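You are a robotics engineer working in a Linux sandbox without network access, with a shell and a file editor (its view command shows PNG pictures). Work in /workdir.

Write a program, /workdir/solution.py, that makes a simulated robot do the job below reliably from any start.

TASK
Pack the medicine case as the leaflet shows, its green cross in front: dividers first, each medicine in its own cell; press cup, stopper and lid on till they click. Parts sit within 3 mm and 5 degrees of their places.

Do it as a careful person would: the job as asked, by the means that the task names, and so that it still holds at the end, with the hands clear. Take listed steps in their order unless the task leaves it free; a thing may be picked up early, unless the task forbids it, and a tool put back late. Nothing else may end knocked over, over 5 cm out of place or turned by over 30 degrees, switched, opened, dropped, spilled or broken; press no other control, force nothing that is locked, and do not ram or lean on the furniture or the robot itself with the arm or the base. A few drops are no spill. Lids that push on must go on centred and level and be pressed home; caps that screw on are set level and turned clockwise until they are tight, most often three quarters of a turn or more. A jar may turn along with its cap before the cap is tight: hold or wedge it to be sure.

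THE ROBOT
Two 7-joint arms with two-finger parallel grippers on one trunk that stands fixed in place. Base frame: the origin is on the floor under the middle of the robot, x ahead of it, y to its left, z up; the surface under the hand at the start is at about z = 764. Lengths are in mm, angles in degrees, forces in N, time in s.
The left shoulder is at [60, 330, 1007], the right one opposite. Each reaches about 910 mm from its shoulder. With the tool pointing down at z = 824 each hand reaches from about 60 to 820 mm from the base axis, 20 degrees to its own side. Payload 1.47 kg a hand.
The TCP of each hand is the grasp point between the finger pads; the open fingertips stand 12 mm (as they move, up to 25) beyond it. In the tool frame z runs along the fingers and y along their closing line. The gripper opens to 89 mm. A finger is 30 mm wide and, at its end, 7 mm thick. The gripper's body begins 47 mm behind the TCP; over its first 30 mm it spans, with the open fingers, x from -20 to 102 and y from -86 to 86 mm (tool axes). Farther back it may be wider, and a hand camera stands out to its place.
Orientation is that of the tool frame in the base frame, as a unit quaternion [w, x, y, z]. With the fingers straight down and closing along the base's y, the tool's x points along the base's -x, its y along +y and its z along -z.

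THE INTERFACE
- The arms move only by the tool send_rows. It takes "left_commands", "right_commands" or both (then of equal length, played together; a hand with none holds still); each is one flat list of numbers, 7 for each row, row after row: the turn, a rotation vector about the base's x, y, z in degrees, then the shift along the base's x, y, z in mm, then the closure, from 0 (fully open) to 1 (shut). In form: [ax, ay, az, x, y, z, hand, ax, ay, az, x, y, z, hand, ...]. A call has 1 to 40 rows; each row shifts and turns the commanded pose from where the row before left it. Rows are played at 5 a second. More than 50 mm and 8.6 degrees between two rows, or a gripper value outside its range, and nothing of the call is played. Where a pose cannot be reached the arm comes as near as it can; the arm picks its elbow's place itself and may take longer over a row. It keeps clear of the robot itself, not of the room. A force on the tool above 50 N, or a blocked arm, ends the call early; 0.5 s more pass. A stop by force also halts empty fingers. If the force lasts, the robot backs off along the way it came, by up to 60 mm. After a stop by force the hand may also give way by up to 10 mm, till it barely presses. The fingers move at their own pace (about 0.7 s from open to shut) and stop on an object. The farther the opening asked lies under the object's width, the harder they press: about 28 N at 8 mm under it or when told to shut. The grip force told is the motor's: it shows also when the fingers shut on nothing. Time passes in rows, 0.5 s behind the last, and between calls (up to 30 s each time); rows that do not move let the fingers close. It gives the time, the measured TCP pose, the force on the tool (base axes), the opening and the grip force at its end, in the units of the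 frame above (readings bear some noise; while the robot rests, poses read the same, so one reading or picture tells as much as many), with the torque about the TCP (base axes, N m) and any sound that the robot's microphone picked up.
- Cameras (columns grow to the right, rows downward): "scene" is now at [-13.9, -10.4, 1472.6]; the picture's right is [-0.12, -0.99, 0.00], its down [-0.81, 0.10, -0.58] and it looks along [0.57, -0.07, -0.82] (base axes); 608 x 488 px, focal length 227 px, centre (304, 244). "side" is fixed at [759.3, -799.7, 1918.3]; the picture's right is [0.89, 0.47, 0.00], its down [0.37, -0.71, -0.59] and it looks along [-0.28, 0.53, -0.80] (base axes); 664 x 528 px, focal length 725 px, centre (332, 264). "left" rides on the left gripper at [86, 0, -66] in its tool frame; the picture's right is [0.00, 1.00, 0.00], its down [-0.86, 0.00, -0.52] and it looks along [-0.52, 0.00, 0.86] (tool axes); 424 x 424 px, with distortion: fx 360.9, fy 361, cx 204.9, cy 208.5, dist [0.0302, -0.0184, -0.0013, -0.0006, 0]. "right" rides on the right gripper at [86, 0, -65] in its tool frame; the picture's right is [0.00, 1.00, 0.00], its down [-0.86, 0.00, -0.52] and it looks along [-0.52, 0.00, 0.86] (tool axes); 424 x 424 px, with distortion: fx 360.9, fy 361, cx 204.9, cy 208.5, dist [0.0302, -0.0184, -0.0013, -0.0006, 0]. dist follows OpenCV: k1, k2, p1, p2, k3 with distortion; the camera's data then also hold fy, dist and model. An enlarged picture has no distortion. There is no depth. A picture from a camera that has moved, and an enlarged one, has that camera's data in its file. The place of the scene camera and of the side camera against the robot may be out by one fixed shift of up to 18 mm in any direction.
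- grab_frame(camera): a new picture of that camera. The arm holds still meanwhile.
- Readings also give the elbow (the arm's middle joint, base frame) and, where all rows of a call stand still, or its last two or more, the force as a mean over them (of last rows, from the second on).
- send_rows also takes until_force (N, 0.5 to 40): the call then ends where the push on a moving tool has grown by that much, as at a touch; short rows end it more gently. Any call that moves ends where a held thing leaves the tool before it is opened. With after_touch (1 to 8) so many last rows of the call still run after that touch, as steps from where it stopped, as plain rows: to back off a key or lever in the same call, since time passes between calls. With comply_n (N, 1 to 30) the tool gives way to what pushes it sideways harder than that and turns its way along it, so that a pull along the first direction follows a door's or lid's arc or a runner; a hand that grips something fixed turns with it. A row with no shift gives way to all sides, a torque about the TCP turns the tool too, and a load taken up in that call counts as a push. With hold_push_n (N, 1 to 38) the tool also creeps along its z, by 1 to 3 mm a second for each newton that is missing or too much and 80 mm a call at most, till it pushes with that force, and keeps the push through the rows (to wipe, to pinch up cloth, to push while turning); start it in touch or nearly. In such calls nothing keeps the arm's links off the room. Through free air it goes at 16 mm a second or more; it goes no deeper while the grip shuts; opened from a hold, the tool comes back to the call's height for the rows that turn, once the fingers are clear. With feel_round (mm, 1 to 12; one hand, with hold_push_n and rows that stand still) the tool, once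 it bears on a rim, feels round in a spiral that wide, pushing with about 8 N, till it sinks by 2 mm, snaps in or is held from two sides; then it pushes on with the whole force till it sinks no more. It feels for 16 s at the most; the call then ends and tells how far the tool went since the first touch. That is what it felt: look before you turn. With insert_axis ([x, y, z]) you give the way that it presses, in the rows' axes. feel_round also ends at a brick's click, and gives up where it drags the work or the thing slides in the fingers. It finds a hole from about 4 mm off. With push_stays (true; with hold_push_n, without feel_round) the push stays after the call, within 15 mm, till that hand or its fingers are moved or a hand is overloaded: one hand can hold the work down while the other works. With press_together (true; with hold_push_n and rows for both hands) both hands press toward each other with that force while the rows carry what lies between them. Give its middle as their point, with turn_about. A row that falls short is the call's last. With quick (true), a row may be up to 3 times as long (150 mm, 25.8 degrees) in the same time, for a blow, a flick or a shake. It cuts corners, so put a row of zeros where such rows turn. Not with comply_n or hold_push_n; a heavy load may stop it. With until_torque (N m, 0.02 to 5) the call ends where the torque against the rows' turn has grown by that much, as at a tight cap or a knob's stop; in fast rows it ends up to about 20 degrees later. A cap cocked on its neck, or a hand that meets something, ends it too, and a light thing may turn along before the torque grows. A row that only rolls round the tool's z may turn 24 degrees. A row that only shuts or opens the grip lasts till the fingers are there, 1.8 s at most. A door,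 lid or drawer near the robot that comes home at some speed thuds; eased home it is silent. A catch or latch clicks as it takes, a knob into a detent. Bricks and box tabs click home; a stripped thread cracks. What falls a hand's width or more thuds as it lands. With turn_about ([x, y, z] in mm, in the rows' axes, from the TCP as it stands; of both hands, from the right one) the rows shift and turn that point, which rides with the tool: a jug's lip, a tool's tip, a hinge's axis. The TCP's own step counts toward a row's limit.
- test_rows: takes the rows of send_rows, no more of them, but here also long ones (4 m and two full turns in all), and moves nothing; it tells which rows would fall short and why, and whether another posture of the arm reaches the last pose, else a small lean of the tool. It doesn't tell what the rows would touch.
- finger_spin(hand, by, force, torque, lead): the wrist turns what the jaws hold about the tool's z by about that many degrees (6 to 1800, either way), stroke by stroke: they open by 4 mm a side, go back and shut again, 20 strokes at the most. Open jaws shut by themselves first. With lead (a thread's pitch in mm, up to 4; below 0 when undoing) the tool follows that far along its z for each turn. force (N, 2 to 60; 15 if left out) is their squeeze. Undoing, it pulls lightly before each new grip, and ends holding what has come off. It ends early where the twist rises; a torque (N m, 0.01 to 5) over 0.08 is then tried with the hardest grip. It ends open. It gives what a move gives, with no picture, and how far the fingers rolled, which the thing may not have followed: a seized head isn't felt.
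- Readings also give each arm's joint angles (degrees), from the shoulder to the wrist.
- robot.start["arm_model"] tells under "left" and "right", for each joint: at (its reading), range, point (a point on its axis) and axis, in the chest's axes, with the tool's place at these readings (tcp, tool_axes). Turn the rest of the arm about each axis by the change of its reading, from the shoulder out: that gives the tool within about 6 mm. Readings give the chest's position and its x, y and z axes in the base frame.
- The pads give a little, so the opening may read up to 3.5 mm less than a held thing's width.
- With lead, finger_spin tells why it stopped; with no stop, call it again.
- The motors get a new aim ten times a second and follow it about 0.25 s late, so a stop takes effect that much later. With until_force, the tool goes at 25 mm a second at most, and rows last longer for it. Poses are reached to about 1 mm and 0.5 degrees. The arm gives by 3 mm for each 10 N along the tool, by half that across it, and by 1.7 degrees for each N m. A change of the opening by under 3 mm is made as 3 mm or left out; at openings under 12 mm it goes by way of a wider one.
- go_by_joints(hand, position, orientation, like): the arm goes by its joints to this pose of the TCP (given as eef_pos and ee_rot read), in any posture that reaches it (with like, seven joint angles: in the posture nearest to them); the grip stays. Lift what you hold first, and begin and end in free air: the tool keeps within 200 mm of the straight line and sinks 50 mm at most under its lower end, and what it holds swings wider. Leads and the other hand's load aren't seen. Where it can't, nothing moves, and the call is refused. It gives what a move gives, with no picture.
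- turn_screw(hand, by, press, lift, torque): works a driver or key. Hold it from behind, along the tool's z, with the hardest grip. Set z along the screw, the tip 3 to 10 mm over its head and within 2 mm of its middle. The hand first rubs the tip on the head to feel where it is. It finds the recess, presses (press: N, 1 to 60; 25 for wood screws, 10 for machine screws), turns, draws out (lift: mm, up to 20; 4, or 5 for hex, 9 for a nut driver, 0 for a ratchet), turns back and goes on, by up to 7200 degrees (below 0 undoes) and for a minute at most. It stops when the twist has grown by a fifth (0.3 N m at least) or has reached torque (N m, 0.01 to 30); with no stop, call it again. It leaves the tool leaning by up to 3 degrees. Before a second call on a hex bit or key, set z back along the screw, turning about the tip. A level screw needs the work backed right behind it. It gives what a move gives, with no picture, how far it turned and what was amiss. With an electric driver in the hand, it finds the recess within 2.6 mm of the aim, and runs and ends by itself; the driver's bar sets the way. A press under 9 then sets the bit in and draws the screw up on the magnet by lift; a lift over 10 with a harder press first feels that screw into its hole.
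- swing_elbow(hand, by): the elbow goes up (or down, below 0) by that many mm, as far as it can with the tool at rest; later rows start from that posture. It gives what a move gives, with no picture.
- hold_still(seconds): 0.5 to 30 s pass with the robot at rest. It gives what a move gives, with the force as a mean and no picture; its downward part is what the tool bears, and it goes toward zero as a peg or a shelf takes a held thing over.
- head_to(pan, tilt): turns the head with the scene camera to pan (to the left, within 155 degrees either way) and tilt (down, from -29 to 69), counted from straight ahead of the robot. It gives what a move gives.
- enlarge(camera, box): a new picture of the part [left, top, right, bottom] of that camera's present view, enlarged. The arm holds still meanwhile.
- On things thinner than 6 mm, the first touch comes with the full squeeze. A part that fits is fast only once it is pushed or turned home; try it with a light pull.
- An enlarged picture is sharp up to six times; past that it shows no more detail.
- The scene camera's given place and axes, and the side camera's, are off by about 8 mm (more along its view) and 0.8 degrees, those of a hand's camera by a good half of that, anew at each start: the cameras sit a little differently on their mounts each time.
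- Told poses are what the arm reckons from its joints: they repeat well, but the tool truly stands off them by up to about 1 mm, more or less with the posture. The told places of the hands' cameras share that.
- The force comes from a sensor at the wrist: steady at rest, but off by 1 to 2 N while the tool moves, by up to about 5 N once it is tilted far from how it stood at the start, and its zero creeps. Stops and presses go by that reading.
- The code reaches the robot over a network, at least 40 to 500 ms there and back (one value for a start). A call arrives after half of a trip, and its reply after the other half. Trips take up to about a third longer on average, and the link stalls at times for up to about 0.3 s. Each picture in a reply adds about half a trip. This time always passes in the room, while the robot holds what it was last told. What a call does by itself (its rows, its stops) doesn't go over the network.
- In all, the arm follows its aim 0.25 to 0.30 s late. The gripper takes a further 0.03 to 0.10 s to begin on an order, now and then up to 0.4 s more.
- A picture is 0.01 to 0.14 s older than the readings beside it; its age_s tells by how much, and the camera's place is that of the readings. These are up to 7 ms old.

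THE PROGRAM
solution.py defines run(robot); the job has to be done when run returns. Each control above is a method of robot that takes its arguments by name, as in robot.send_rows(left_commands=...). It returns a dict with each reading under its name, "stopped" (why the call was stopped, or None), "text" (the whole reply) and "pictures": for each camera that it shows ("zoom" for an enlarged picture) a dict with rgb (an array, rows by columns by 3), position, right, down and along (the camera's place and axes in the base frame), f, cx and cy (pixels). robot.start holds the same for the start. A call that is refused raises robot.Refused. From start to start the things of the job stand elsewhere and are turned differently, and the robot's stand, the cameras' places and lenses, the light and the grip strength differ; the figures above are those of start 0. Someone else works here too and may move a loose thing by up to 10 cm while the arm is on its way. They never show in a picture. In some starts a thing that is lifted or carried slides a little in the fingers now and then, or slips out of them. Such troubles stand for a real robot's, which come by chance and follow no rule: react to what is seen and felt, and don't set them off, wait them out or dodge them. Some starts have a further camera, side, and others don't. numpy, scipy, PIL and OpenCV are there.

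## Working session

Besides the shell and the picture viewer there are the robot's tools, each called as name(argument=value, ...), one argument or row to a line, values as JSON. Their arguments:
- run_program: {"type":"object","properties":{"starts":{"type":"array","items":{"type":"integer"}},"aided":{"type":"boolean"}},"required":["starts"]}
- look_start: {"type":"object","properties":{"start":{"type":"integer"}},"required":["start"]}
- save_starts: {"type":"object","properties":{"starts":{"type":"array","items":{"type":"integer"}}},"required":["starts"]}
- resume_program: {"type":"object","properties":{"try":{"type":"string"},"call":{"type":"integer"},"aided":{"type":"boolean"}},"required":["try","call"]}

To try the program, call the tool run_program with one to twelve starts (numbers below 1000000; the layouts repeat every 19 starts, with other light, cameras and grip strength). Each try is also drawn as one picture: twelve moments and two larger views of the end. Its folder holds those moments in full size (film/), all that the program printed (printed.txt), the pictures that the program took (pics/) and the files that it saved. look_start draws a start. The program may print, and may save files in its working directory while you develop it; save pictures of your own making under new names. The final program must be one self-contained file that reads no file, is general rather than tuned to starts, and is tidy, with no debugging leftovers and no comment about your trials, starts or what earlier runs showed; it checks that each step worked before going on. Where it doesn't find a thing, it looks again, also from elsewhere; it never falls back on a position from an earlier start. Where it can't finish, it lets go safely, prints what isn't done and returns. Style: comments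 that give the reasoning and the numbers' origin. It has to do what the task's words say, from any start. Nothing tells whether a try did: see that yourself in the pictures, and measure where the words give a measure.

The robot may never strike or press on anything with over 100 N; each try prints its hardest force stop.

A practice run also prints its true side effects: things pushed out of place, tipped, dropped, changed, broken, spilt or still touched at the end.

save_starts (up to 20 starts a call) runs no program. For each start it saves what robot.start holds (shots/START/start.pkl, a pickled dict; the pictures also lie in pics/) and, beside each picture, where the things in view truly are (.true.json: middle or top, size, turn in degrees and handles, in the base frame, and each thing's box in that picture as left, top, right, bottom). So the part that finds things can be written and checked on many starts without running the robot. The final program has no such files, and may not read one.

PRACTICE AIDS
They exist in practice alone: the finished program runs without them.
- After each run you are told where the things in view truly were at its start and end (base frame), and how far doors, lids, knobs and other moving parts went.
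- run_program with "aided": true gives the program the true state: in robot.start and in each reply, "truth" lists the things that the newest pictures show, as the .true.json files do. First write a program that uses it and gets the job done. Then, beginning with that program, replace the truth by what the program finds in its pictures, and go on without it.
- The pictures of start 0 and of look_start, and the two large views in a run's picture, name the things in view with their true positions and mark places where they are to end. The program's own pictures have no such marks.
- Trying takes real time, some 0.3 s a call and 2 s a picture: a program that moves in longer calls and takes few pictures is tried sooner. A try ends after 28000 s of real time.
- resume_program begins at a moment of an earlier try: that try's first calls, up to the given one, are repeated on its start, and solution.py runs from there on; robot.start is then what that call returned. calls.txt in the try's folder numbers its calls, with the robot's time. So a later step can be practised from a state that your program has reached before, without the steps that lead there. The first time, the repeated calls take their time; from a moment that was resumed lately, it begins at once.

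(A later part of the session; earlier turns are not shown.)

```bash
        carton("plasters", "red", cell(1, 3)),
        tube,
        round_part("gauze", Shape(lathe("white", (16, 0), (18, 2), (18, 60), (16, 62))),
                   [(52, 36, 9, 4.5), (40, 36, 9, 4.5)], cell(1, 1)),
        syrup,
        round_part("stopper", stopper, [(14.5, 36, 5, 9)], pose(Z * 50), entry=8, clicks=True, base=tube),
        round_part("cup", Shape(lathe("pink", (15.1, 0), (14.65, 19.5))), [(14, 29.6, 5, 4.5)],
                   pose(Z * 57), entry=17, clicks=True, base=syrup, label=0),
        round_part("balm", bottle("green", 20, [(20, 36.5), (19.2, 41.2)], 15, 46, 60),
                   [(54, 30, 6, 9), (32, 40, 8, 9)], cell(-1, 3)),
        round_part("lotion", bottle("purple", 20, [(20, 50)], 11.4, 58, 76),
                   [(68, 22.8, 7, 9), (41, 40, 8, 9)], cell(-1, 2)),
        carton("saline", "yellow", cell(-1, 1)),
        round_part("eye drops", bottle("blue", 17.5, [(17.5, 40)], 8.9, 47.5, 66),
                   [(58, 17.8, 7, 9), (34, 35, 8, 9)], cell(-1, 0)),
        Part("lid", "lid", "teal", LID, [Hold(Z * 79, 12, 9, 90, 9, 0), Hold(Z * 78, 79, 8, 0, 9, 2)],
             pose(Z * (RIM - 8)), entry=8, clicks=True, marker=HANDLE, label=0)]
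'''
s=s.replace('''HANDLE = Shape(''','''LEAFLET = Shape(Solid([(x, y, z) for x, z in ((-96.5, 0), (55, 262), (96.5, 0)) for y in (-210, 210)],
                      "white"), spacing=8)
HANDLE = Shape(''')
s=s.replace('''CASE = Shape(''','''# The table and the board with the blocks that hold the case's corners, in the case's frame.
GROUND = Shape(box(3000, 3000, (-500, -BOARD_STEP)), box((-110, 220), 840, (-BOARD_STEP, 0)),
               box(134, 228, (0, 12)))
CASE = Shape(''')
open('src/e_parts.py','w').write(s)
E
cat > src/g_cell.py <<'E'


# ----------------------------------------------------------------- getting about and looking

TABLE = 764.0               # as the task tells; only the first look for the case counts on it
CLEAR = 15.0                # what free travel keeps from everything
LINK_RADIUS = 58.0

# Other people's things stand round the work: the hands keep out of there (base frame).
CLUTTER = Shape(box(3000, (680, 1500), (0, 1100)), box(3000, (-1500, -680), (0, 1100)),
                box((930, 1500), 3000, (0, 1100)))

# Spots to look down on, in the case's frame: first the board, and farther out if a part is missing.
SURVEY = [(30, 270), (130, 60), (-30, -200), (170, -220), (170, -410), (-30, -420)]
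WIDER = [(0, 0), (-140, -100), (-140, -330), (290, -300), (70, -540), (-120, 250), (200, 330), (40, 480)]


def case_in(view, level):
    """The Sightings of the case in one view, best first: a pale oblong with dark wood round it."""
    grain = 3.0
    xs, ys = np.arange(200, 900, grain), np.arange(-450, 450, grain)
    pixels = view.project(np.dstack([*np.meshgrid(xs, ys, indexing="ij"),
                                     np.full((len(xs), len(ys)), level + RIM)]))
    pale = sample(view.rgb.min(2), pixels) * view.contains(pixels)
    dx, dy = np.mgrid[-48:49, -48:49] * grain
    scores = []
    for yaw in range(0, 180, 6):
        across, along = np.abs(np.dstack([dx, dy]) @ turn(Z, yaw)[:2, :2]).transpose(2, 0, 1)
        beyond = np.maximum(across - 56, along - 103)
        inside, ring = beyond < 0, (beyond > 6) & (beyond < 30)
        score = cv2.filter2D(pale, -1, (inside / inside.sum() - ring / ring.sum()).astype(np.float32))
        i, j = np.unravel_index(score.argmax(), score.shape)
        scores.append((score[i, j], pose([xs[i], ys[j], level], turn(Z, (yaw + 90) % 180 - 90))))
    fits = []
    for _, T in sorted(scores, key=lambda item: -item[0])[:4]:
        T = fit(CASE, T, [view], free(14, 14, 1, 4))[0]
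        fits.append(fit(CASE, T, [view], free(2, 3, 1, 1)))
    return max(fits, key=lambda item: item[1])


class Workcell:
    """What is known of the scene, and the means to move about in it and to look at it."""

    def __init__(self, robot):
        self.link = Link(robot)
        self.arms = [Arm(self.link, "left"), Arm(self.link, "right")]
        self.parts = leaflet_steps()
        self.case, self.furniture = None, []

    def other(self, arm):
        return self.arms[arm is self.arms[0]]

    def arms_by_distance(self, point):
        return sorted(self.arms, key=lambda arm: np.linalg.norm(arm.shoulder - point))

    def things(self, *without):
        """All that is known to stand on the table."""
        without += tuple(arm.held for arm in self.arms)
        return ([(CASE, self.case)] + self.furniture
                + [part.thing for part in self.parts if part.pose is not None and part not in without])

    def obstacles(self, *without):
        return [(GROUND, self.case), (CLUTTER, np.eye(4))] + self.things(*without)

    # ---- travel

    def room(self, arm, T, joints, obstacles, opening=None, enough=CLEAR):
        """How near the arm at T comes to the obstacles; with its load, unless `opening` is given."""
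        points = gripper(round(opening or arm.opening))[2]
        if arm.held and not opening:
            points = np.vstack([points, apply(arm.in_hand, arm.held.shape.surface)])
        bones = arm.bones(joints)[1:4]
        along = np.vstack([np.linspace(a, b, n) for a, b, n in zip(bones, bones[1:], (9, 3))])
        enough = clearance(along, obstacles, enough + LINK_RADIUS) - LINK_RADIUS
        return clearance(apply(T, points), obstacles, enough)

    def clear_way(self, arm, keys, obstacles):
        """Poses through the keys, evenly in the joints (so always in reach); None if not clear."""
        postures = [arm.posture(T, margin=0) for T in keys]
        if any(joints is None for joints in postures):
            return None
        ends = [(keys[k], self.room(arm, keys[k], postures[k], obstacles)) for k in (0, -1)]
        way = []
        for A, B, a, b in zip(keys, keys[1:], postures, postures[1:]):
            step = difference(B, A)
            count = math.ceil(max(np.linalg.norm(step[:3]) / 35, np.abs(b - a).max() / 7, 0.001))
            for k in range(1, count + 1):
                joints = a + (b - a) * k / count
                T = B if k == count else arm.forward(joints)[0]
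                # Close to its ends the way can't have more room than they have.
                need = min(room - 1.5 + 0.06 * np.linalg.norm(T[:3, 3] - end[:3, 3])
                           for end, room in ends)
                if self.room(arm, T, joints, obstacles) < min(need, CLEAR):
                    return None
                way.append(T)
        return way

    def routes(self, arm, goal):
        """Ways to the goal, as key poses: straight, then ever higher, then by the arm's own side."""
        def raised(T, height):
            T = shifted(T, Z * max(height - T[2, 3], 0))
            inward = unit((arm.shoulder - T[:3, 3]) * [1, 1, 0])
            return shifted(T, inward * 1.3 * max(arm.stretch(T) - LONGEST_REACH, 0))

        yield [arm.aim, goal]
        heights = self.case[2, 3] + np.array([150, 190, 240, 310])
        for height in heights:
            yield [arm.aim, raised(arm.aim, height), raised(goal, height), goal]
        for height in heights[1:]:
            hub = pose([380, arm.side * 280, height], pointing_down(0))
            yield [arm.aim, raised(arm.aim, height), hub, raised(goal, height), goal]

    def travel(self, arm, goal, may_park=True):
        """Takes the arm to the goal through free air; parks the other arm if that is in the way."""
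        other = self.other(arm)
        obstacles = self.obstacles() + [other.body()]
        joints = arm.posture(goal, margin=0)
        if joints is not None and self.room(arm, goal, joints, [other.body()]) >= CLEAR:
            for keys in self.routes(arm, goal):
                way = self.clear_way(arm, keys, obstacles)
                if way:
                    for first in range(0, len(way), 14):
                        arm.move(*way[first:first + 14])
                        arm.raise_elbow()
                    return
        if not may_park or np.allclose(other.aim, self.parked(other), atol=1):
            raise Trouble(f"there is no clear way for the {arm.name} arm")
        self.travel(other, self.parked(other), may_park=False)
        self.travel(arm, goal, may_park=False)

    @staticmethod
    def parked(arm):
        """High at the arm's own side, out of the head camera's view and the other arm's way."""
        return pose([330, arm.side * 470, 1090], pointing_down(arm.side * 20))

    # ---- pictures

    def picture(self, arm, zoom=1.0):
        """The middle of the hand camera's view; an enlarged picture comes without distortion."""
        edge = round(212 * (1 - 1 / max(zoom, 1)))
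        reply = self.link.call("enlarge", camera=arm.name, box=[edge, edge, 424 - edge, 424 - edge])
        grippers = [(gripper(round(a.opening))[a is not arm], a.pose) for a in self.arms]
        return View(reply["pictures"]["zoom"], arm.camera, grippers)

    def face(self, arm, points, distance, slant, cost=lambda sight: 0, screens=(), may_park=True):
        """Turns the arm's camera on the points from about `slant` degrees off the vertical.

        Of the poses in reach it takes the one that needs little motion, has few of the points
        behind the `screens`, and has a low `cost` for its line of sight.
        """
        middle, options = (points.min(0) + points.max(0)) / 2, []
        obstacles = self.obstacles() + [self.other(arm).body()] * (not may_park)
        for yaw, lean in itertools.product(range(0, 360, 15), range(-24, 70, 11)):
            R = pointing_down(yaw, lean)
            sight = R @ CAMERA_ALONG
            T = pose(middle - sight * distance - R @ CAMERA_AT, R)
            if arm.stretch(T) < LONGEST_REACH:
                step = difference(T, arm.aim)
                options.append((((angle_between(sight, -Z) - slant) / 18) ** 2 + cost(sight)
                                + np.linalg.norm(step[:3]) / 500 + np.linalg.norm(step[3:]) / 200
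                                + 4 * hidden(middle - sight * distance, points, screens, 0).mean(), T))
        tries = 0
        for _, T in sorted(options, key=lambda item: item[0]):
            joints = arm.posture(T)
            if joints is not None and self.room(arm, T, joints, obstacles, enough=30) >= 30:
                try:
                    return self.travel(arm, T, may_park)
                except Trouble:
                    tries += 1
                    if tries == 4:
                        break
        raise Trouble(f"the {arm.name} camera has no place to look from")

    def look_down_on(self, spot):
        """A wide view of a spot on the table, by the nearer hand."""
        point = np.r_[spot[:2], self.case[2, 3]]
        arm = self.arms_by_distance(point)[0]
        self.face(arm, point[None], 400, 10)
        return self.picture(arm)

    # ---- learning the scene

    def get_ready(self):
        """Parks the arms, finds the case and the leaflet, and calibrates the hand cameras."""
        for arm in self.arms:
            arm.open_to(FULL_OPENING)
            arm.move(pose(self.parked(arm)[:3, 3], arm.aim[:3, :3]))
            arm.go_by_joints(self.parked(arm))
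        head = self.find_case()
        self.find_leaflet(head)
        seen_by_head = self.case
        for arm in self.arms:
            self.case = self.calibrate_camera(arm)
            if arm is self.arms[0]:
                seen_by_left = self.case
        # Each arm is out by up to 1 mm in its own way. The right one's frame is taken as true.
        left = self.arms[0]
        left.camera.offset = self.case @ inverse(seen_by_left)
        left.aim = left.camera.offset @ left.aim
        head.camera.offset = self.case @ inverse(seen_by_head)
        self.find_leaflet(head)

    def find_case(self):
        """Finds the case roughly, with the head camera, and returns that view."""
        for pan, box_ in ((0, [130, 120, 480, 400]), (20, [100, 90, 510, 420]), (-20, [100, 90, 510, 420])):
            self.link.call("head_to", pan=pan, tilt=50)
            view = View(self.link.call("enlarge", camera="scene", box=box_)["pictures"]["zoom"],
                        Camera("scene"))
            T, edges = case_in(view, TABLE + BOARD_STEP)
            if edges > 0.45:
                self.case = pose(T[:3, 3], turn(Z, heading(T[:3, 0])))
                view.camera.white = self.white_in([view], [T])
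                # The near wall is in sight: if it bears no cross, the case's front is its far side.
                cross = apply(T, box(0.1, 16, (12, 28)).surface(2) - 56 * X)
                if sample(view.mask("green"), view.project(cross)[None]).mean() < 0.08:
                    self.case = self.case @ pose(R=turn(Z, 180))
                return view
        raise Trouble("the case was not found")

    @staticmethod
    def white_in(views, poses):
        """The colour of the empty case's floor."""
        floor = Shape(box(60, 150, (4, 5)))
        return np.median(np.vstack([view.rgb[view.silhouette([(floor, T)]) > 0]
                                    for view, T in zip(views, poses)]), axis=0)

    def find_leaflet(self, view):
        """The leaflet's stand is the one tall thing near the parts; it faces the robot from behind."""
        starts = [pose(self.case[:3, 3] + [x, y, -BOARD_STEP])
                  for x in (330, 370, 410) for y in range(-90, 100, 45)]
        fits = [fit(LEAFLET, T, [view], free(24, 0, 0, 7)) for T in starts]
        T = max(fits, key=lambda item: item[1])[0]
        self.furniture = [(LEAFLET, fit(LEAFLET, T, [view], free(4, 2, 0.5, 2))[0])]

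    def calibrate_camera(self, arm):
        """Calibrates a hand's camera on the empty case, and returns the case's pose as it sees it."""
        middle = apply(self.case, Z * 15)
        ahead, views, poses = heading(middle - arm.shoulder), [], []
        for yaw, lean in ((140, 0), (75, 10), (0, 50), (0, 20), (-75, 15), (-140, 5)):
            for more in (0, 10, -10, 20, -20):
                R = pointing_down(ahead + arm.side * yaw, lean + more)
                T = pose(middle - R @ (CAMERA_ALONG * 300 + CAMERA_AT), R)
                joints = arm.posture(T)
                if joints is not None and self.room(arm, T, joints, self.obstacles(), enough=50) >= 50:
                    self.travel(arm, T)
                    view = self.picture(arm, 1.2 if views else 1)
                    T, edges = case_in(view, self.case[2, 3])
                    if edges > 0.55:
                        if T[:3, 0] @ self.case[:3, 0] < 0:
                            T = T @ pose(R=turn(Z, 180))
                        views.append(view)
                        poses.append(T)
                        middle = apply(T, Z * 15)
                    break
        if len(views) < 3:
            raise Trouble(f"the {arm.name} camera could not be calibrated")
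        arm.camera.white = self.white_in(views, poses)
        self.travel(arm, self.parked(arm))
        return calibrate(CASE, views, poses)

    # ---- finding the parts

    def levels(self, point):
        """The heights at which something may rest there: on the table, the board, or other things."""
        heights = [-BOARD_STEP, -BOARD_STEP / 2, 0]
        for shape, T in self.things():
            if shape in (CASE, LID) and (np.abs(apply(inverse(T), point)[:2]) < [70, 115]).all():
                heights = [0, FLOOR, 15, 26, 38, 48, 58, 68]
        return self.case[2, 3] + np.array(heights)

    def take_stock(self, views):
        """Looks for the loose parts in these views: the missing ones, and any that has been moved.

        Known things are blanked out, so the order runs from the plainest to those that a piece of
        another part could pass for.
        """
        loose = [p for p in self.parts if not p.packed and all(p is not a.held for a in self.arms)]
        for part in sorted(loose, key=lambda p: (p.colour == "white", -p.shape.radius)):
            others, least = self.things(part), 0.68
            if part.pose is not None:
                old = judge(part, part.pose, views, others)
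                if old.seen > 0.9 and old.colour < 0.15 and old.edges < 0.35:
                    part.pose = None
                else:
                    least = max(1.0, merit(old) + 0.1)
            known = [t for t in self.things() if t[0] is not CASE or part.colour == "white"]
            spots, found = list(part.ruled_out), []
            for view in views:
                for near in blobs(part, view, known, self.case[2, 3] + 0.8 * part.marker.middle[2]):
                    if (all(np.linalg.norm((near - spot)[:2]) > 20 for spot in spots)
                            and CLUTTER.distance(near) > 0 and near[0] > 150):
                        spots.append(near)
                        found += guesses(part, near, 20, views, others, self.levels(near), False)[:1]
            starts = [T for score, T in sorted(found, key=lambda item: -item[0]) if score > 0.25]
            sightings = [best_fit(part, [T], views, others) for T in starts[:4]]
            # What only one view shows is less sure: pale patches pass for the white parts.
            best = max(sightings, key=lambda s: merit(s) + 0.1 * min(s.seen, 2), default=None)
            if best and merit(best) > least:
                part.pose = best.pose
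                part.last_seen = apply(best.pose, part.shape.middle)

    def survey(self):
        views = [self.look_down_on(apply(self.case, [*spot, 0])) for spot in SURVEY]
        self.take_stock(views)

    def search(self, part):
        """Looks for a missing part, from where it was last seen outward."""
        last = self.case[:3, 3] if part.last_seen is None else part.last_seen
        spots = [last] + [apply(self.case, [*spot, 0]) for spot in SURVEY + WIDER]
        views = []
        for spot in sorted(spots, key=lambda spot: np.linalg.norm((spot - last)[:2])):
            try:
                views.append(self.look_down_on(spot))
            except Trouble:
                continue
            self.take_stock(views[-3:])
            if part.pose is not None:
                return
        part.ruled_out = []
        raise Trouble(f"the {part.name} was not found")

    def measure(self, part):
        """Measures a part from two sides, close by. False if it isn't where it was thought to be."""
        near, others = apply(part.pose, part.marker.middle), self.things(part)
        arm, views = self.arms_by_distance(near)[0], []
        points = apply(part.pose, part.shape.surface[::7])

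        def cost(sight):
            """The second view has to differ from the first, and a divider must not be edge-on."""
            alike = sum(max(0, 50 - angle_between(sight, v.pose[:3, 2])) for v in views) / 10
            return alike + (part.kind == "divider") * 6 * max(0, 0.35 - abs(sight @ part.pose[:3, 0]))

        if arm.asked < FULL_OPENING:
            self.open_wide(arm)
        for _ in range(2):
            self.face(arm, points, 200 + 1.1 * part.shape.radius, 33, cost, others)
            views.append(self.picture(arm))
        starts = [part.pose] + [T for _, T in guesses(part, near, 15, views, others, self.levels(near), True)]
        best = best_fit(part, starts, views, others)
        there = merit(best) > 0.72 and all(judge(part, best.pose, [v], others).edges > 0.3 for v in views)
        self.note("measure", part, best)
        part.pose = best.pose if there else None
        if there:
            part.last_seen, part.ruled_out = apply(best.pose, part.shape.middle), []
        else:
            part.ruled_out.append(near)
            part.packed = False
        self.take_stock(views)
        return there

    def open_wide(self, arm):
        """Opens the empty fingers out of the camera's view, higher up if there is no room here."""
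        for rise in (0, 30, 60):
            T = shifted(arm.aim, Z * rise)
            joints = arm.posture(T, margin=0)
            if joints is not None and self.room(arm, T, joints, self.obstacles(), FULL_OPENING) > 8:
                if rise:
                    arm.move(T)
                return arm.open_to(FULL_OPENING)

    def locate(self, part):
        for _ in range(6):
            if part.pose is None:
                self.search(part)
            if self.measure(part):
                return
        raise Trouble(f"the {part.name} could not be measured")

    def note(self, *what):
        pass
E
cat > src/h_job.py <<'E'


# ---------------------------------------------------------------------------------- the job

NEAR_ENOUGH, STRAIGHT_ENOUGH = 1.9, 3.0     # of the 3 mm and 5 degrees; the rest is for measuring
HOVER = 45.0                                # takes the fingertips clear of any part that they held
HARDEST_PUSH = 46.0                         # push fits take up to 45 N; at 50 N the robot stops
STIFFNESS = 3.3                             # N per mm along the tool, as the interface tells

# A tool pose at a part: its cost, the pose, the part's pose (as turned) and the fingers' opening.
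Stance = collections.namedtuple("Stance", "cost tool at opening")
Plan = collections.namedtuple("Plan", "cost arm hold grip take goal")


def grip_pose(hold, lean):
    """The tool's pose in the part's frame."""
    R = pointing_down(hold.yaw, lean)
    return pose(hold.point + R[:, 2] * (hold.bite - fingertip(hold.width)), R)


def way_out(tool):
    """Upward, as nearly as the fingers can go without moving sideways against the part."""
    return unit(Z - tool[:3, 1] * tool[2, 1])


class Job(Workcell):

    # ---- planning

    def stance(self, arm, part, T, hold, grip, obstacles, bound=np.inf, lift=HOVER):
        """The best way to have the part at T in this grip, among those its symmetry allows."""
        if part.kind == "round" and tilt(T) > 0.5:     # so that one of them closes level
            T = T @ pose(R=turn(Z, heading(T[2, :2])))
        options = []
        for at in (T @ S for S in part.symmetries):
            tool = at @ grip
            lean, slope = angle_between(tool[:3, 2], -Z), abs(90 - angle_between(tool[:3, 1], Z))
            if lean < 76 and slope < 36:
                options.append(((lean / 22) ** 1.5 + (slope / 10) ** 2, tool, at))
        best = None
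        for cost, tool, at in sorted(options, key=lambda item: item[0]):
            if cost >= bound:
                break
            above = shifted(tool, way_out(tool) * lift)
            joints = arm.posture(tool)
            if joints is None or arm.posture(above) is None:
                continue
            cost += (joints[6] / 150) ** 4 + max(0, arm.stretch(above) - 600) / 60
            # The fingers open 9 mm a side where they can, else 4.5; while the opening is small,
            # their tips stand lower.
            for extra, penalty in ((18, 0), (9, 1)):
                opening = min(max(hold.width + extra, 14), FULL_OPENING)
                room = min(self.room(arm, shifted(tool, way_out(tool) * rise), joints, obstacles, w, 6)
                           for rise, w in ((0, hold.width), (0, opening), (20, opening), (40, opening)))
                if room > 1.2 and cost + penalty + 0.5 * (6 - room) < bound:
                    best = Stance(cost + penalty + 0.5 * (6 - room), tool, at, opening)
                    bound = best.cost
        return best

    def plan(self, part, T, goals, arms):
        """The best Plan to bring the part from T to the first of the goals that can be reached."""
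        obstacles, takes = self.obstacles(part), []
        for arm, hold, lean in itertools.product(arms, part.holds, range(-110, 111, 10)):
            grip = grip_pose(hold, lean)
            fingers = apply(grip, gripper(round(hold.width + 1))[2])
            if clearance(fingers, [(part.shape, np.eye(4))], 1) > 0:
                take = self.stance(arm, part, T, hold, grip, obstacles)
                if take:
                    takes.append((take.cost + hold.cost + 3 * (arm is not arms[0]), arm, hold, grip, take))
        for goal in goals:
            best = None
            for cost, arm, hold, grip, take in sorted(takes, key=lambda item: item[0]):
                bound = best.cost - cost if best else np.inf
                put = self.stance(arm, part, goal, hold, grip, obstacles, bound, lift=100)
                if put:
                    best = Plan(cost + put.cost, arm, hold, grip, take, goal)
            if best:
                return best
        return None

    def free_spots(self, part, near):
        """Points on the board with room round them, the nearest first."""
        things = self.things(part)
        spots = [apply(self.case, [x, y, 0]) for x in range(-70, 190, 35) for y in range(-375, 380, 50)]
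        spots = [p for p in spots if clearance(p[None] + Z * 10, things, 99) > part.shape.radius + 15]
        return sorted(spots, key=lambda p: np.linalg.norm(p - near))

    def choose_move(self, part):
        """Straight to its place if it can be; else to a free spot, standing, or lying a better way."""
        near = apply(part.pose, part.shape.middle)
        arms = self.arms_by_distance(near)
        plan = self.plan(part, part.pose, [self.goal(part)], arms)
        if plan and (tilt(part.pose) < 45 or plan.cost < 9):
            return plan, True
        spots = self.free_spots(part, near)[:14]
        plan = self.plan(part, part.pose, [pose(p) for p in spots], arms)
        if plan:
            return plan, False
        raise Trouble(f"there is no way to take the {part.name}")

    def goal(self, part):
        return (self.case if part.base is None else part.base.pose) @ part.goal

    # ---- taking and placing

    def take(self, part, plan):
        arm, tool = plan.arm, plan.take.tool
        out = way_out(tool)
        self.travel(arm, shifted(tool, out * HOVER))
        # A last look from just above: someone may have moved it.
        view, others = self.picture(arm), self.things(part)
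        seen = judge(part, fit(part.shape, part.pose, [view], free(3, 0.5, 0, 1), others)[0], [view], others)
        self.note("hover", part, seen)
        if merit(seen) < 0.55 or gap_between(part, seen.pose, part.pose) > 3:
            raise Trouble(f"the {part.name} is not where it was")
        arm.open_to(plan.take.opening)
        if arm.move(tool, step=5, touch=5):
            arm.move(shifted(tool, out * HOVER), step=15)
            raise Trouble(f"the fingers met something at the {part.name}")
        arm.open_to(plan.hold.width - plan.hold.squeeze)
        self.note("closed", part, arm.opening, float(arm.reading("gripper_force")))
        if not self.grips(arm, plan.hold):
            arm.open_to(plan.take.opening)
            arm.move(shifted(tool, out * HOVER), step=15)
            raise Trouble(f"the fingers did not close on the {part.name}")
        if part.kind == "divider" and gap_between(part, part.pose, self.case) > 130:
            self.furniture.append((Shape(box(46, 1.3 * part.shape.radius, (0, 12))), part.pose))   # its rack
        arm.held, arm.hold, arm.in_hand = part, plan.hold, inverse(plan.grip)
        arm.move(shifted(tool, Z * 15), step=8)
        arm.move(shifted(tool, Z * HOVER), step=15)

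    @staticmethod
    def grips(arm, hold):
        """The pads give by up to 3.5 mm, and the motor pushes only against something."""
        return -4.3 < arm.opening - hold.width < 2 and arm.opening > 0.4 and arm.reading("gripper_force") > 2

    def watch(self, arm, goal):
        """Brings the other hand's camera to see the held part from the side; False if it can't."""
        part, tool = arm.held, goal @ inverse(arm.in_hand)
        points = np.vstack([apply(shifted(goal, Z * z), part.shape.surface[::7]) for z in (part.entry, 80)])
        screens = self.things() + [(gripper(round(arm.opening))[1], shifted(tool, Z * 80))]

        def cost(sight):
            return (part.kind == "divider") * 12 * max(0, 0.45 - abs(sight @ goal[:3, 0]))

        for distance in (420, 520):
            try:
                self.face(self.other(arm), points, distance, 52, cost, screens, may_park=False)
                return 0.55 * distance / (part.shape.radius + 45)
            except Trouble:
                pass
        return None

    def measure_held(self, arm, zoom):
        """Finds how the part sits in the fingers now. Between the pads it can slide and swing."""
        part = arm.held
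        self.link.call("hold_still", seconds=0.5)
        views = [self.picture(arm)] + ([self.picture(self.other(arm), zoom)] if zoom else [])
        tool, others = arm.pose, self.things()
        freedom = np.kron(np.eye(2), tool[:3, :3]) * [4, 0.6, 4, 1, 5, 1]

        def fitted(in_hand):
            return judge(part, fit(part.shape, tool @ in_hand, views, freedom, others)[0], views, others)

        best = fitted(arm.in_hand)
        slid = difference(inverse(tool) @ best.pose, arm.in_hand)
        if best.edges < 0.5 or np.abs(slid).max() > 2.5:
            pivot = pose(apply(arm.in_hand, arm.hold.point))
            for x, z, swing in itertools.product((-6, 0, 6), (0, 7), (-24, -12, 0, 12, 24)):
                start = nudged(pivot, np.array([x, 0, z, 0, swing, 0])) @ inverse(pivot) @ arm.in_hand
                best = max(best, fitted(start), key=merit)
        self.note("held", part, best, difference(inverse(tool) @ best.pose, arm.in_hand))
        if merit(best) < 0.55 or not self.grips(arm, arm.hold):
            raise Trouble(f"the {part.name} is not to be seen in the fingers")
        arm.in_hand = inverse(tool) @ best.pose
        return views

    def put(self, arm, goal, for_good):
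        """Carries the held part over the goal, lines it up by sight, and sets it down by feel."""
        part = arm.held
        put = self.stance(arm, part, goal, arm.hold, inverse(arm.in_hand), self.obstacles(), lift=100)
        if put is None:
            raise Trouble(f"the {part.name} can't be set down the way it is held")
        goal, turned = put.at, inverse(goal) @ put.at
        high = next((z for z in range(30, 100, 10) if clearance(
            apply(shifted(goal, Z * z), part.shape.surface), self.obstacles(), 20) >= 20), 100)
        self.travel(arm, shifted(put.tool, Z * high))
        zoom = self.watch(arm, goal)
        entry = part.entry + 4 if for_good else 8
        for attempt in range(5):
            for height in ((high, entry) if attempt == 0 else (entry,)):
                views = self.measure_held(arm, zoom)
                if for_good:
                    self.check_base(part, views, arm.pose @ arm.in_hand)
                    goal = self.goal(part) @ turned
                tool = goal @ inverse(arm.in_hand)
                if height == high:
                    joints = arm.posture(tool, margin=0.3)
                    if joints is None or self.room(arm, tool, joints, self.obstacles(), put.opening) < 0.5:
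                        raise Trouble(f"the {part.name} has slid too far in the fingers")
                    arm.move(shifted(tool, Z * high), step=15)
                    if arm.move(shifted(tool, Z * entry), step=5, touch=4):
                        arm.move(shifted(tool, Z * high), step=15)
                        raise Trouble(f"the {part.name} met something on its way down")
            unloaded = arm.force[2]
            arm.move(shifted(tool, Z * entry))
            if not arm.move(shifted(tool, Z * 4), step=2.5, touch=4):
                arm.move(shifted(tool, Z * -3), step=1, touch=4)
            short = arm.pose[2, 3] - tool[2, 3]
            self.note("down", part, short, arm.force - [0, 0, unloaded], difference(arm.pose, tool))
            if short < (4.5 if part.clicks and for_good else 2):
                break
            arm.move(shifted(tool, Z * entry), step=10)
        else:
            raise Trouble(f"the {part.name} does not go in")
        if part.clicks and for_good:
            part.clicked = self.press(arm, unloaded, tool[2, 3] - 4, 30)
        part.pose = goal
        self.let_go(arm, put.opening)

    def check_base(self, part, views, held_at):
        """Refits what the part goes onto in the same views, so that the arms' errors cancel."""
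        if part.base is None:
            others = self.things()[1:] + [(part.shape, held_at)]
            self.case = fit(CASE, self.case, views, free(0.15, 0.05, 0, 0.03), others, search=False)[0]
        else:
            others = self.things(part.base) + [(part.shape, held_at)]
            part.base.pose = fit(*part.base.thing, views, free(1.2, 0.3, 0, 0), others)[0]

    def let_go(self, arm, opening):
        arm.open_to(opening)
        arm.held = None
        arm.move(shifted(arm.aim, way_out(arm.aim) * 20), step=8)
        arm.move(shifted(arm.aim, way_out(arm.aim) * (HOVER - 20)), step=15)

    # ---- pressing home

    def press(self, arm, unloaded, lowest, most):
        """Pushes down harder and harder until it clicks (True), up to `most` N or down to `lowest`."""
        sounds = len(self.link.sounds)
        for _ in range(30):
            push = arm.force[2] - unloaded
            self.note("press", None, round(push, 1), round(arm.pose[2, 3] - lowest - 4, 1), self.link.sounds[sounds:])
            if len(self.link.sounds) > sounds or push > most - 0.7 or arm.pose[2, 3] < lowest:
                break
            deeper = shifted(arm.aim, -Z * min(1.5, (most - push) / STIFFNESS))
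            arm.move(deeper, deeper, deeper)        # rows at rest give the force as a mean
        arm.move(shifted(arm.aim, Z * max(arm.pose[2, 3] - arm.aim[2, 3], 0)), step=3)
        return len(self.link.sounds) > sounds

    def press_with_fingertips(self, part):
        top = apply(part.pose, Z * part.shape.points[:, 2].max())
        hold = Hold(None, 1, 0, 0, 0, 0)
        for arm in self.arms_by_distance(top):
            options = [pose(top + Z * fingertip(0), pointing_down(yaw)) for yaw in range(0, 360, 90)]
            for tool in sorted(options, key=lambda T: np.linalg.norm(difference(T, arm.aim)[3:])):
                joints = arm.posture(shifted(tool, Z * 25), margin=0.6)
                if joints is None or self.room(arm, tool, joints, self.obstacles(part), 1) < 2:
                    continue
                self.travel(arm, shifted(tool, Z * 25))
                arm.open_to(0)
                unloaded = arm.force[2]
                if arm.move(shifted(tool, Z * -4), step=2, touch=4):
                    part.clicked = self.press(arm, unloaded, tool[2, 3] - 8, HARDEST_PUSH)
                return arm.move(shifted(tool, Z * 25), step=10)
        raise Trouble(f"the {part.name} is out of reach for pressing")

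    # ---- the steps

    def is_home(self, part, slack=0.0):
        """Whether the part is at its place, or no more than `slack` above it."""
        goal = self.goal(part)
        off = apply(part.pose, part.shape.middle) - apply(goal, part.shape.middle)
        off[2] -= np.clip(off[2], 0, slack)
        self.note("off", part, off, turn_between(part, part.pose, goal))
        return (np.linalg.norm(off) < NEAR_ENOUGH + slack / 4
                and turn_between(part, part.pose, goal) < STRAIGHT_ENOUGH + slack)

    def advance(self, part):
        """Measures the part and does the next thing that it needs."""
        self.locate(part)
        if part.clicks and not part.clicked and self.is_home(part, slack=5):
            self.press_with_fingertips(part)
        elif self.is_home(part):
            part.packed = True
        else:
            part.clicked = False
            plan, for_good = self.choose_move(part)
            self.note("plan", part, plan.arm.name, round(plan.cost, 1), plan.hold.width, for_good,
                      round(angle_between(plan.take.tool[:3, 2], -Z)))
            self.take(part, plan)
            self.put(plan.arm, plan.goal, for_good)

    def pack(self):
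        self.get_ready()
        self.survey()
        for part in self.parts:
            for _ in range(6):
                if not part.packed:
                    try:
                        self.advance(part)
                    except Trouble as trouble:
                        print(f"{part.name}: {trouble}")
                        if any(arm.held for arm in self.arms):
                            return
        for arm in self.arms:
            self.travel(arm, self.parked(arm))


def run(robot):
    Job(robot).pack()
E
cat > src/z_harness.py <<'E'


# ---- development harness: records every call for offline replay
import pickle as _pickle, time as _time, traceback as _tb
np.set_printoptions(precision=1, suppress=True, linewidth=200)
_run = run
_LOG = open('log.txt', 'w')
class _Rec:
    def __init__(s, robot):
        s.r = robot; s.Refused = robot.Refused; s.start = robot.start; s.log = []; s.tag = ''; s.truth = {}; s.views = []
    def __getattr__(s, name):
        def f(**kw):
            try: rep = getattr(s.r, name)(**kw)
            except s.Refused as e:
                s.log.append(dict(call=name, kw=kw, refused=str(e), tag=s.tag)); raise
            keep = dict(rep)
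            keep['pictures'] = {c: dict(p, rgb=cv2.imencode('.png', p['rgb'], [cv2.IMWRITE_PNG_COMPRESSION, 1])[1]) for c, p in rep.get('pictures', {}).items()}
            s.log.append(dict(call=name, kw=kw, reply=keep, tag=s.tag))
            if rep.get('stopped') and 'as much as' not in rep['stopped']: print('  [c%d stopped] %s' % (len(s.log), rep['stopped']), file=_LOG)
            if rep.get('heard'): print('  [c%d heard] %s' % (len(s.log), rep['heard']), file=_LOG)
            return rep
        return f
def _fmt(x):
    if isinstance(x, Sighting): return 'at %s tilt %.1f e%.2f c%.2f s%.1f' % (x.pose[:3, 3], tilt(x.pose), x.edges, x.colour, x.seen)
    if isinstance(x, float): return '%.1f' % x
    return str(x)
def _note(self, what, part, *more):
    rec = self.link.robot; rec.tag = what + ' ' + (part.name if part else '')
    print('c%d t%.0f %s %s' % (len(rec.log), self.link.readings['t'], rec.tag, ' '.join(map(_fmt, more))), file=_LOG, flush=True)
Workcell.note = _note
_print = print
def print(*a, **k):
    _print(*a, **k)
    if 'file' not in k: _print('>>', *a, file=_LOG, flush=True)
def run(robot):
    rec = _Rec(robot); t0 = _time.time()
    try: _run(rec)
    except Exception: print(_tb.format_exc()[-900:])
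    finally:
        _pickle.dump(dict(start=rec.start, log=rec.log), open('rec.pkl', 'wb'))
        print('wall %.0f s, cpu %.0f s, %d calls, %d pictures' % (_time.time() - t0, _time.process_time(), len(rec.log), sum(len(e.get('reply', {}).get('pictures', {})) for e in rec.log)))
        _LOG.close()
E
cat > build.sh <<'E'
#!/bin/sh
cd /workdir && cat src/[a-h]_*.py src/z_harness.py "$@" > solution.py && python3 -m py_compile solution.py && wc -l solution.py
E
chmod +x build.sh; ./build.sh
sed -i "s/for f in \['a_head','b_shapes','c_vision','e_parts','f_find'\]/for f in ['a_head','b_shapes','c_vision','d_arm','e_parts','f_find','g_cell','h_job']/" dv.py
cat > t15.py <<'E'
exec(open('dv.py').read())
class R:
    Refused=Exception
for run in RUNS:
    d,Tt,P,cams=prepared(run); r=R(); r.start=d['start']; J=Job(r); t0=time.time()
    v=[e['view'] for e in P if e['tag']=='headzoom'][0]
    T,e=case_in(v,772); J.case=T; v.camera.white=J.white_in([v],[T])
    cross = apply(T, box(0.1, 16, (12, 28)).surface(2) - 56 * X)
    g=sample(v.mask("green"), v.project(cross)[None]).mean()
    J.case=cams['right'].K; v.camera.offset=J.case@inverse(pose(T[:3,3],turn(Z,heading(T[:3,0])))); J.find_leaflet(v); L=J.furniture[0][1]; l=Tt.get('medicine leaflet')
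    print(run[-2:],difference(T,J.case),'%.2f green %.2f'%(e,g),'leaflet',l and (L[:2,3]-l['centre'][:2],round(heading(L[:3,0])-l['yaw']-90,1)),'%.1fs'%(time.time()-t0),end=' ')
    print([round(case_in(e['view'],780)[1],2) for e in P if e['tag']=='calib'][::2])
    views=[e['view'] for e in P if e['tag'] in('survey','racks','lid')]; t0=time.time(); J.take_stock(views); out=[]
    for p in J.parts:
        if p.pose is None: out.append(p.name+' NONE'); continue
        c=apply(p.pose,p.shape.middle)
        e=min(np.linalg.norm(c-t['centre']) for t in (Tt['shorts'].values() if 'short' in p.name else [Tt[TN[p.name]]]))
        out.append('%s %.0f'%(p.name[:4],e))
    print('   ',' '.join(out),'%.0fs'%(time.time()-t0),flush=True)
E
python3 t15.py
```

```text
1696 solution.pyTraceback (most recent call last):
  File "/workdir/t15.py", line 7, in <module>
    T,e=case_in(v,772); J.case=T; v.camera.white=J.white_in([v],[T])
        ~~~~~~~^^^^^^^
  File "<string>", line 36, in case_in
  File "<string>", line 204, in fit
  File "<string>", line 146, in colour_steps
  File "<string>", line 61, in mask
TypeError: unsupported operand type(s) for /: 'float' and 'NoneType'
```

```bash
cd /workdir && wc -l src/*.py && cat build.sh && cat src/a_head.py src/b_shapes.py
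```

```text
   81 src/a_head.py
  166 src/b_shapes.py
  258 src/c_vision.py
  196 src/d_arm.py
  115 src/e_parts.py
  157 src/f_find.py
  370 src/g_cell.py
  311 src/h_job.py
   42 src/z_harness.py
 1696 total
#!/bin/sh
cd /workdir && cat src/[a-h]_*.py src/z_harness.py "$@" > solution.py && python3 -m py_compile solution.py && wc -l solution.py
"""Packs the medicine case: dividers, back row, stopper and cup, front row, lid.

Every part has a small solid model. A part is found by its colour, and measured by fitting the
model's edges to pictures from the hand cameras, which are first calibrated on the case itself.
Each part is measured where it stands, again in the fingers just above its place, and once more
after it is let go; whatever is not as it should be is picked up and placed anew.

Lengths are in mm, angles in degrees, forces in N. A pose is a 4 x 4 matrix.
"""
import collections
import functools
import itertools
import math

import cv2
import numpy as np
from scipy.optimize import least_squares
from scipy.spatial import ConvexHull
from scipy.spatial.transform import Rotation

X, Y, Z = np.eye(3)


class Trouble(Exception):
    """A step did not go as it should; the caller looks at the scene again and decides."""


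# ------------------------------------------------------------------------------------ poses

def unit(v):
    return v / np.maximum(np.linalg.norm(v, axis=-1, keepdims=True), 1e-9)


def turn(axis, degrees):
    return Rotation.from_rotvec(np.asarray(axis, float) * degrees, degrees=True).as_matrix()


def turn_vector(R):
    return Rotation.from_matrix(R).as_rotvec(degrees=True)


def angle_between(a, b):
    return math.degrees(math.acos(np.clip(unit(a) @ unit(b), -1, 1)))


def pose(p=(0, 0, 0), R=np.eye(3)):
    T = np.eye(4)
    T[:3, :3], T[:3, 3] = R, p
    return T


def inverse(T):
    return pose(-T[:3, :3].T @ T[:3, 3], T[:3, :3].T)


def apply(T, points):
    return np.asarray(points, float) @ T[:3, :3].T + T[:3, 3]


def shifted(T, by):
    return pose(T[:3, 3] + by, T[:3, :3])


def nudged(T, step):
    """T shifted by step[:3] and turned about its own origin by step[3:], in the base's axes."""
    return pose(T[:3, 3] + step[:3], turn(step[3:], 1) @ T[:3, :3])


def difference(T, start):
    """The step for which nudged(start, step) is T."""
    return np.r_[T[:3, 3] - start[:3, 3], turn_vector(T[:3, :3] @ start[:3, :3].T)]


def heading(v):
    return math.degrees(math.atan2(v[1], v[0]))


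def pointing_down(yaw, lean=0.0):
    """Tool axes with the camera on the side `yaw` and the fingers leaning toward that side."""
    return turn(Z, yaw) @ turn(Y, -lean) @ np.diag([1.0, -1.0, -1.0])


# ----------------------------------------------------------------------------- solid models

class Solid:
    """The convex hull of some points, kept as planes (normal, offset) and as edge samples."""

    def __init__(self, points, colour=None):
        self.points, self.colour = np.array(points, float), colour
        self.hull = ConvexHull(self.points)
        self.planes = np.unique(self.hull.equations.round(5), axis=0)
        self.low, self.high = self.points.min(0), self.points.max(0)
        self.middle = (self.low + self.high) / 2
        self.radius = np.linalg.norm(self.points - self.middle, axis=1).max()

    def distance(self, points):
        """Distance from the surface, below 0 inside; on the safe side near corners."""
        return (points @ self.planes[:, :3].T + self.planes[:, 3]).max(-1)

    def hides(self, eye, points, shrink):
        """Whether the solid, made smaller by `shrink`, lies between the eye and each point."""
        at_eye = self.planes[:, :3] @ eye + self.planes[:, 3] + shrink
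        slope = (points - eye) @ self.planes[:, :3].T
        crossing = -at_eye / np.where(np.abs(slope) < 1e-9, 1e-9, slope)
        enters = np.where(slope < 0, crossing, 0).max(1)
        leaves = np.where(slope >= 0, crossing, 1).min(1)
        return np.maximum(enters, 0) < np.minimum(leaves, 1)

    def edge_samples(self, spacing):
        """Rows of (point, direction, normal of one face, normal of the other)."""
        normals, rows = self.hull.equations[:, :3], []
        for face, (corners, others) in enumerate(zip(self.hull.simplices, self.hull.neighbors)):
            for k, other in enumerate(others):
                if other > face and normals[face] @ normals[other] < 0.9999:
                    a, b = self.points[np.delete(corners, k)]
                    count = max(1, round(np.linalg.norm(b - a) / spacing))
                    rows += [np.r_[a + (b - a) * (i + 0.5) / count, unit(b - a),
                                   normals[face], normals[other]] for i in range(count)]
        return np.array(rows).reshape(-1, 4, 3)

    def surface(self, spacing):
        """Points all over the surface, about `spacing` apart, the corners among them."""
        points = []
        for a, b, c in self.points[self.hull.simplices]:
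            n = math.ceil(np.linalg.norm([a - b, b - c, c - a], axis=1).max() / spacing)
            points += [(i * a + j * b + (n - i - j) * c) / n
                       for i in range(n + 1) for j in range(n + 1 - i)]
        points = np.vstack([self.points, points])
        return points[np.unique(np.rint(points / spacing * 1.2), axis=0, return_index=True)[1]]


class Pipe(Solid):
    """A solid of revolution whose top is open: the rim of its bore is one more edge."""

    def __init__(self, solid, bore):
        super().__init__(solid.points, solid.colour)
        self.bore = bore

    def edge_samples(self, spacing):
        around = np.linspace(0, 2 * math.pi, round(2 * math.pi * self.bore / spacing), endpoint=False)
        outward = np.c_[np.cos(around), np.sin(around), 0 * around]
        rim = [[self.bore * r + self.high[2] * Z, np.cross(Z, r), Z, unit(Z - 0.6 * r)] for r in outward]
        return np.vstack([super().edge_samples(spacing), rim])


def box(x, y, z, colour=None):
    """A box; each extent is a (from, to) pair, or a size about zero."""
    spans = [s if isinstance(s, tuple) else (-s / 2, s / 2) for s in (x, y, z)]
    return Solid(list(itertools.product(*spans)), colour)


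def bevelled(x, y, z, bevel, colour):
    """A box as above, with its edges bevelled."""
    plain = box(x, y, z)
    inward = bevel * np.sign(plain.middle - plain.points)
    return Solid(np.vstack([plain.points + inward * (1 - axis) for axis in (X, Y, Z)]), colour)


def frame(length_x, length_y, wall, z, colour):
    """The four walls of a rectangle with these outer lengths."""
    x, y = length_x / 2, length_y / 2
    return [box((-x, wall - x), length_y, z, colour), box((x - wall, x), length_y, z, colour),
            box(length_x - 2 * wall, (-y, wall - y), z, colour),
            box(length_x - 2 * wall, (y - wall, y), z, colour)]


def lathe(colour, *profile, sides=40):
    """A solid of revolution about z, from its (radius, height) points."""
    around = np.arange(sides) * 2 * math.pi / sides
    return Solid([(r * math.cos(a), r * math.sin(a), z) for r, z in profile for a in around], colour)


def plate(*outline):
    """A piece of a divider, 3 mm thick in the y-z plane, from its (y, z) corners."""
    return Solid([(x, y, z) for y, z in outline for x in (-1.5, 1.5)], "teal")


class Shape:
    """A part's model: convex solids, with the origin under the middle of its foot."""

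    def __init__(self, *solids, spacing=2.5):
        self.solids, self.spacing = solids, spacing
        self.points = np.vstack([s.points for s in solids])
        self.middle = (self.points.min(0) + self.points.max(0)) / 2
        self.radius = np.linalg.norm(self.points - self.middle, axis=1).max()

    def surface(self):
        return np.vstack([s.surface(8) for s in self.solids])

    def samples(self):
        """The solids' edge samples, and the colour that goes with each."""
        samples = [s.edge_samples(self.spacing) for s in self.solids]
        colours = np.concatenate([[s.colour] * len(e) for s, e in zip(self.solids, samples)])
        samples = np.vstack(samples)
        # Where two solids meet flush there is no edge to see: of the four quarters round a
        # square edge, an even number is then filled.
        p, _, a, b = samples.transpose(1, 0, 2)
        filled = sum(self.distance(p + 0.2 * (i * a + j * b)) < 0 for i in (-1, 1) for j in (-1, 1))
        real = (np.abs((a * b).sum(1)) > 0.1) | (filled % 2 == 1)
        return samples[real], colours[real]

    def distance(self, points):
        return np.min([s.distance(points) for s in self.solids], axis=0)

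    def edges(self, eye):
        """Creases and outlines that face the eye: point, direction, way out, outline's colour."""
        samples, colours = self.samples
        p, along, a, b = samples.transpose(1, 0, 2)
        sight = unit(eye - p)
        faces_a, faces_b = (a * sight).sum(1) > 0, (b * sight).sum(1) > 0
        outline = faces_a != faces_b
        keep = outline | (faces_a & faces_b & ((a * b).sum(1) < 0.9))
        return p[keep], along[keep], unit(a + b)[keep], np.where(outline, colours, None)[keep]



# A thing is a pair (shape, pose).

def hidden(eye, points, things, shrink):
    """Which of the points lie behind one of the things, each made smaller by `shrink`."""
    behind = np.zeros(len(points), bool)
    for shape, T in things:
        start, local = apply(inverse(T), eye), apply(inverse(T), points)
        sight = unit(local - start)
        for solid in shape.solids:
            to_middle = solid.middle - start
            near = to_middle @ to_middle - (sight @ to_middle) ** 2 < (solid.radius + 3) ** 2
            near &= ~behind
            if near.any():
                behind[near] = solid.hides(start, local[near], shrink)
    return behind


def clearance(points, things, enough):
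    """The least distance of the points from the things, or `enough` if it is more."""
    low, high = points.min(0), points.max(0)
    for shape, T in things:
        middle = apply(T, shape.middle)
        if np.linalg.norm(middle - np.clip(middle, low, high)) < shape.radius + enough:
            local = apply(inverse(T), points)
            for solid in shape.solids:
                near = local[((local > solid.low - enough) & (local < solid.high + enough)).all(1)]
                if len(near):
                    enough = min(enough, solid.distance(near).min())
    return enough
```

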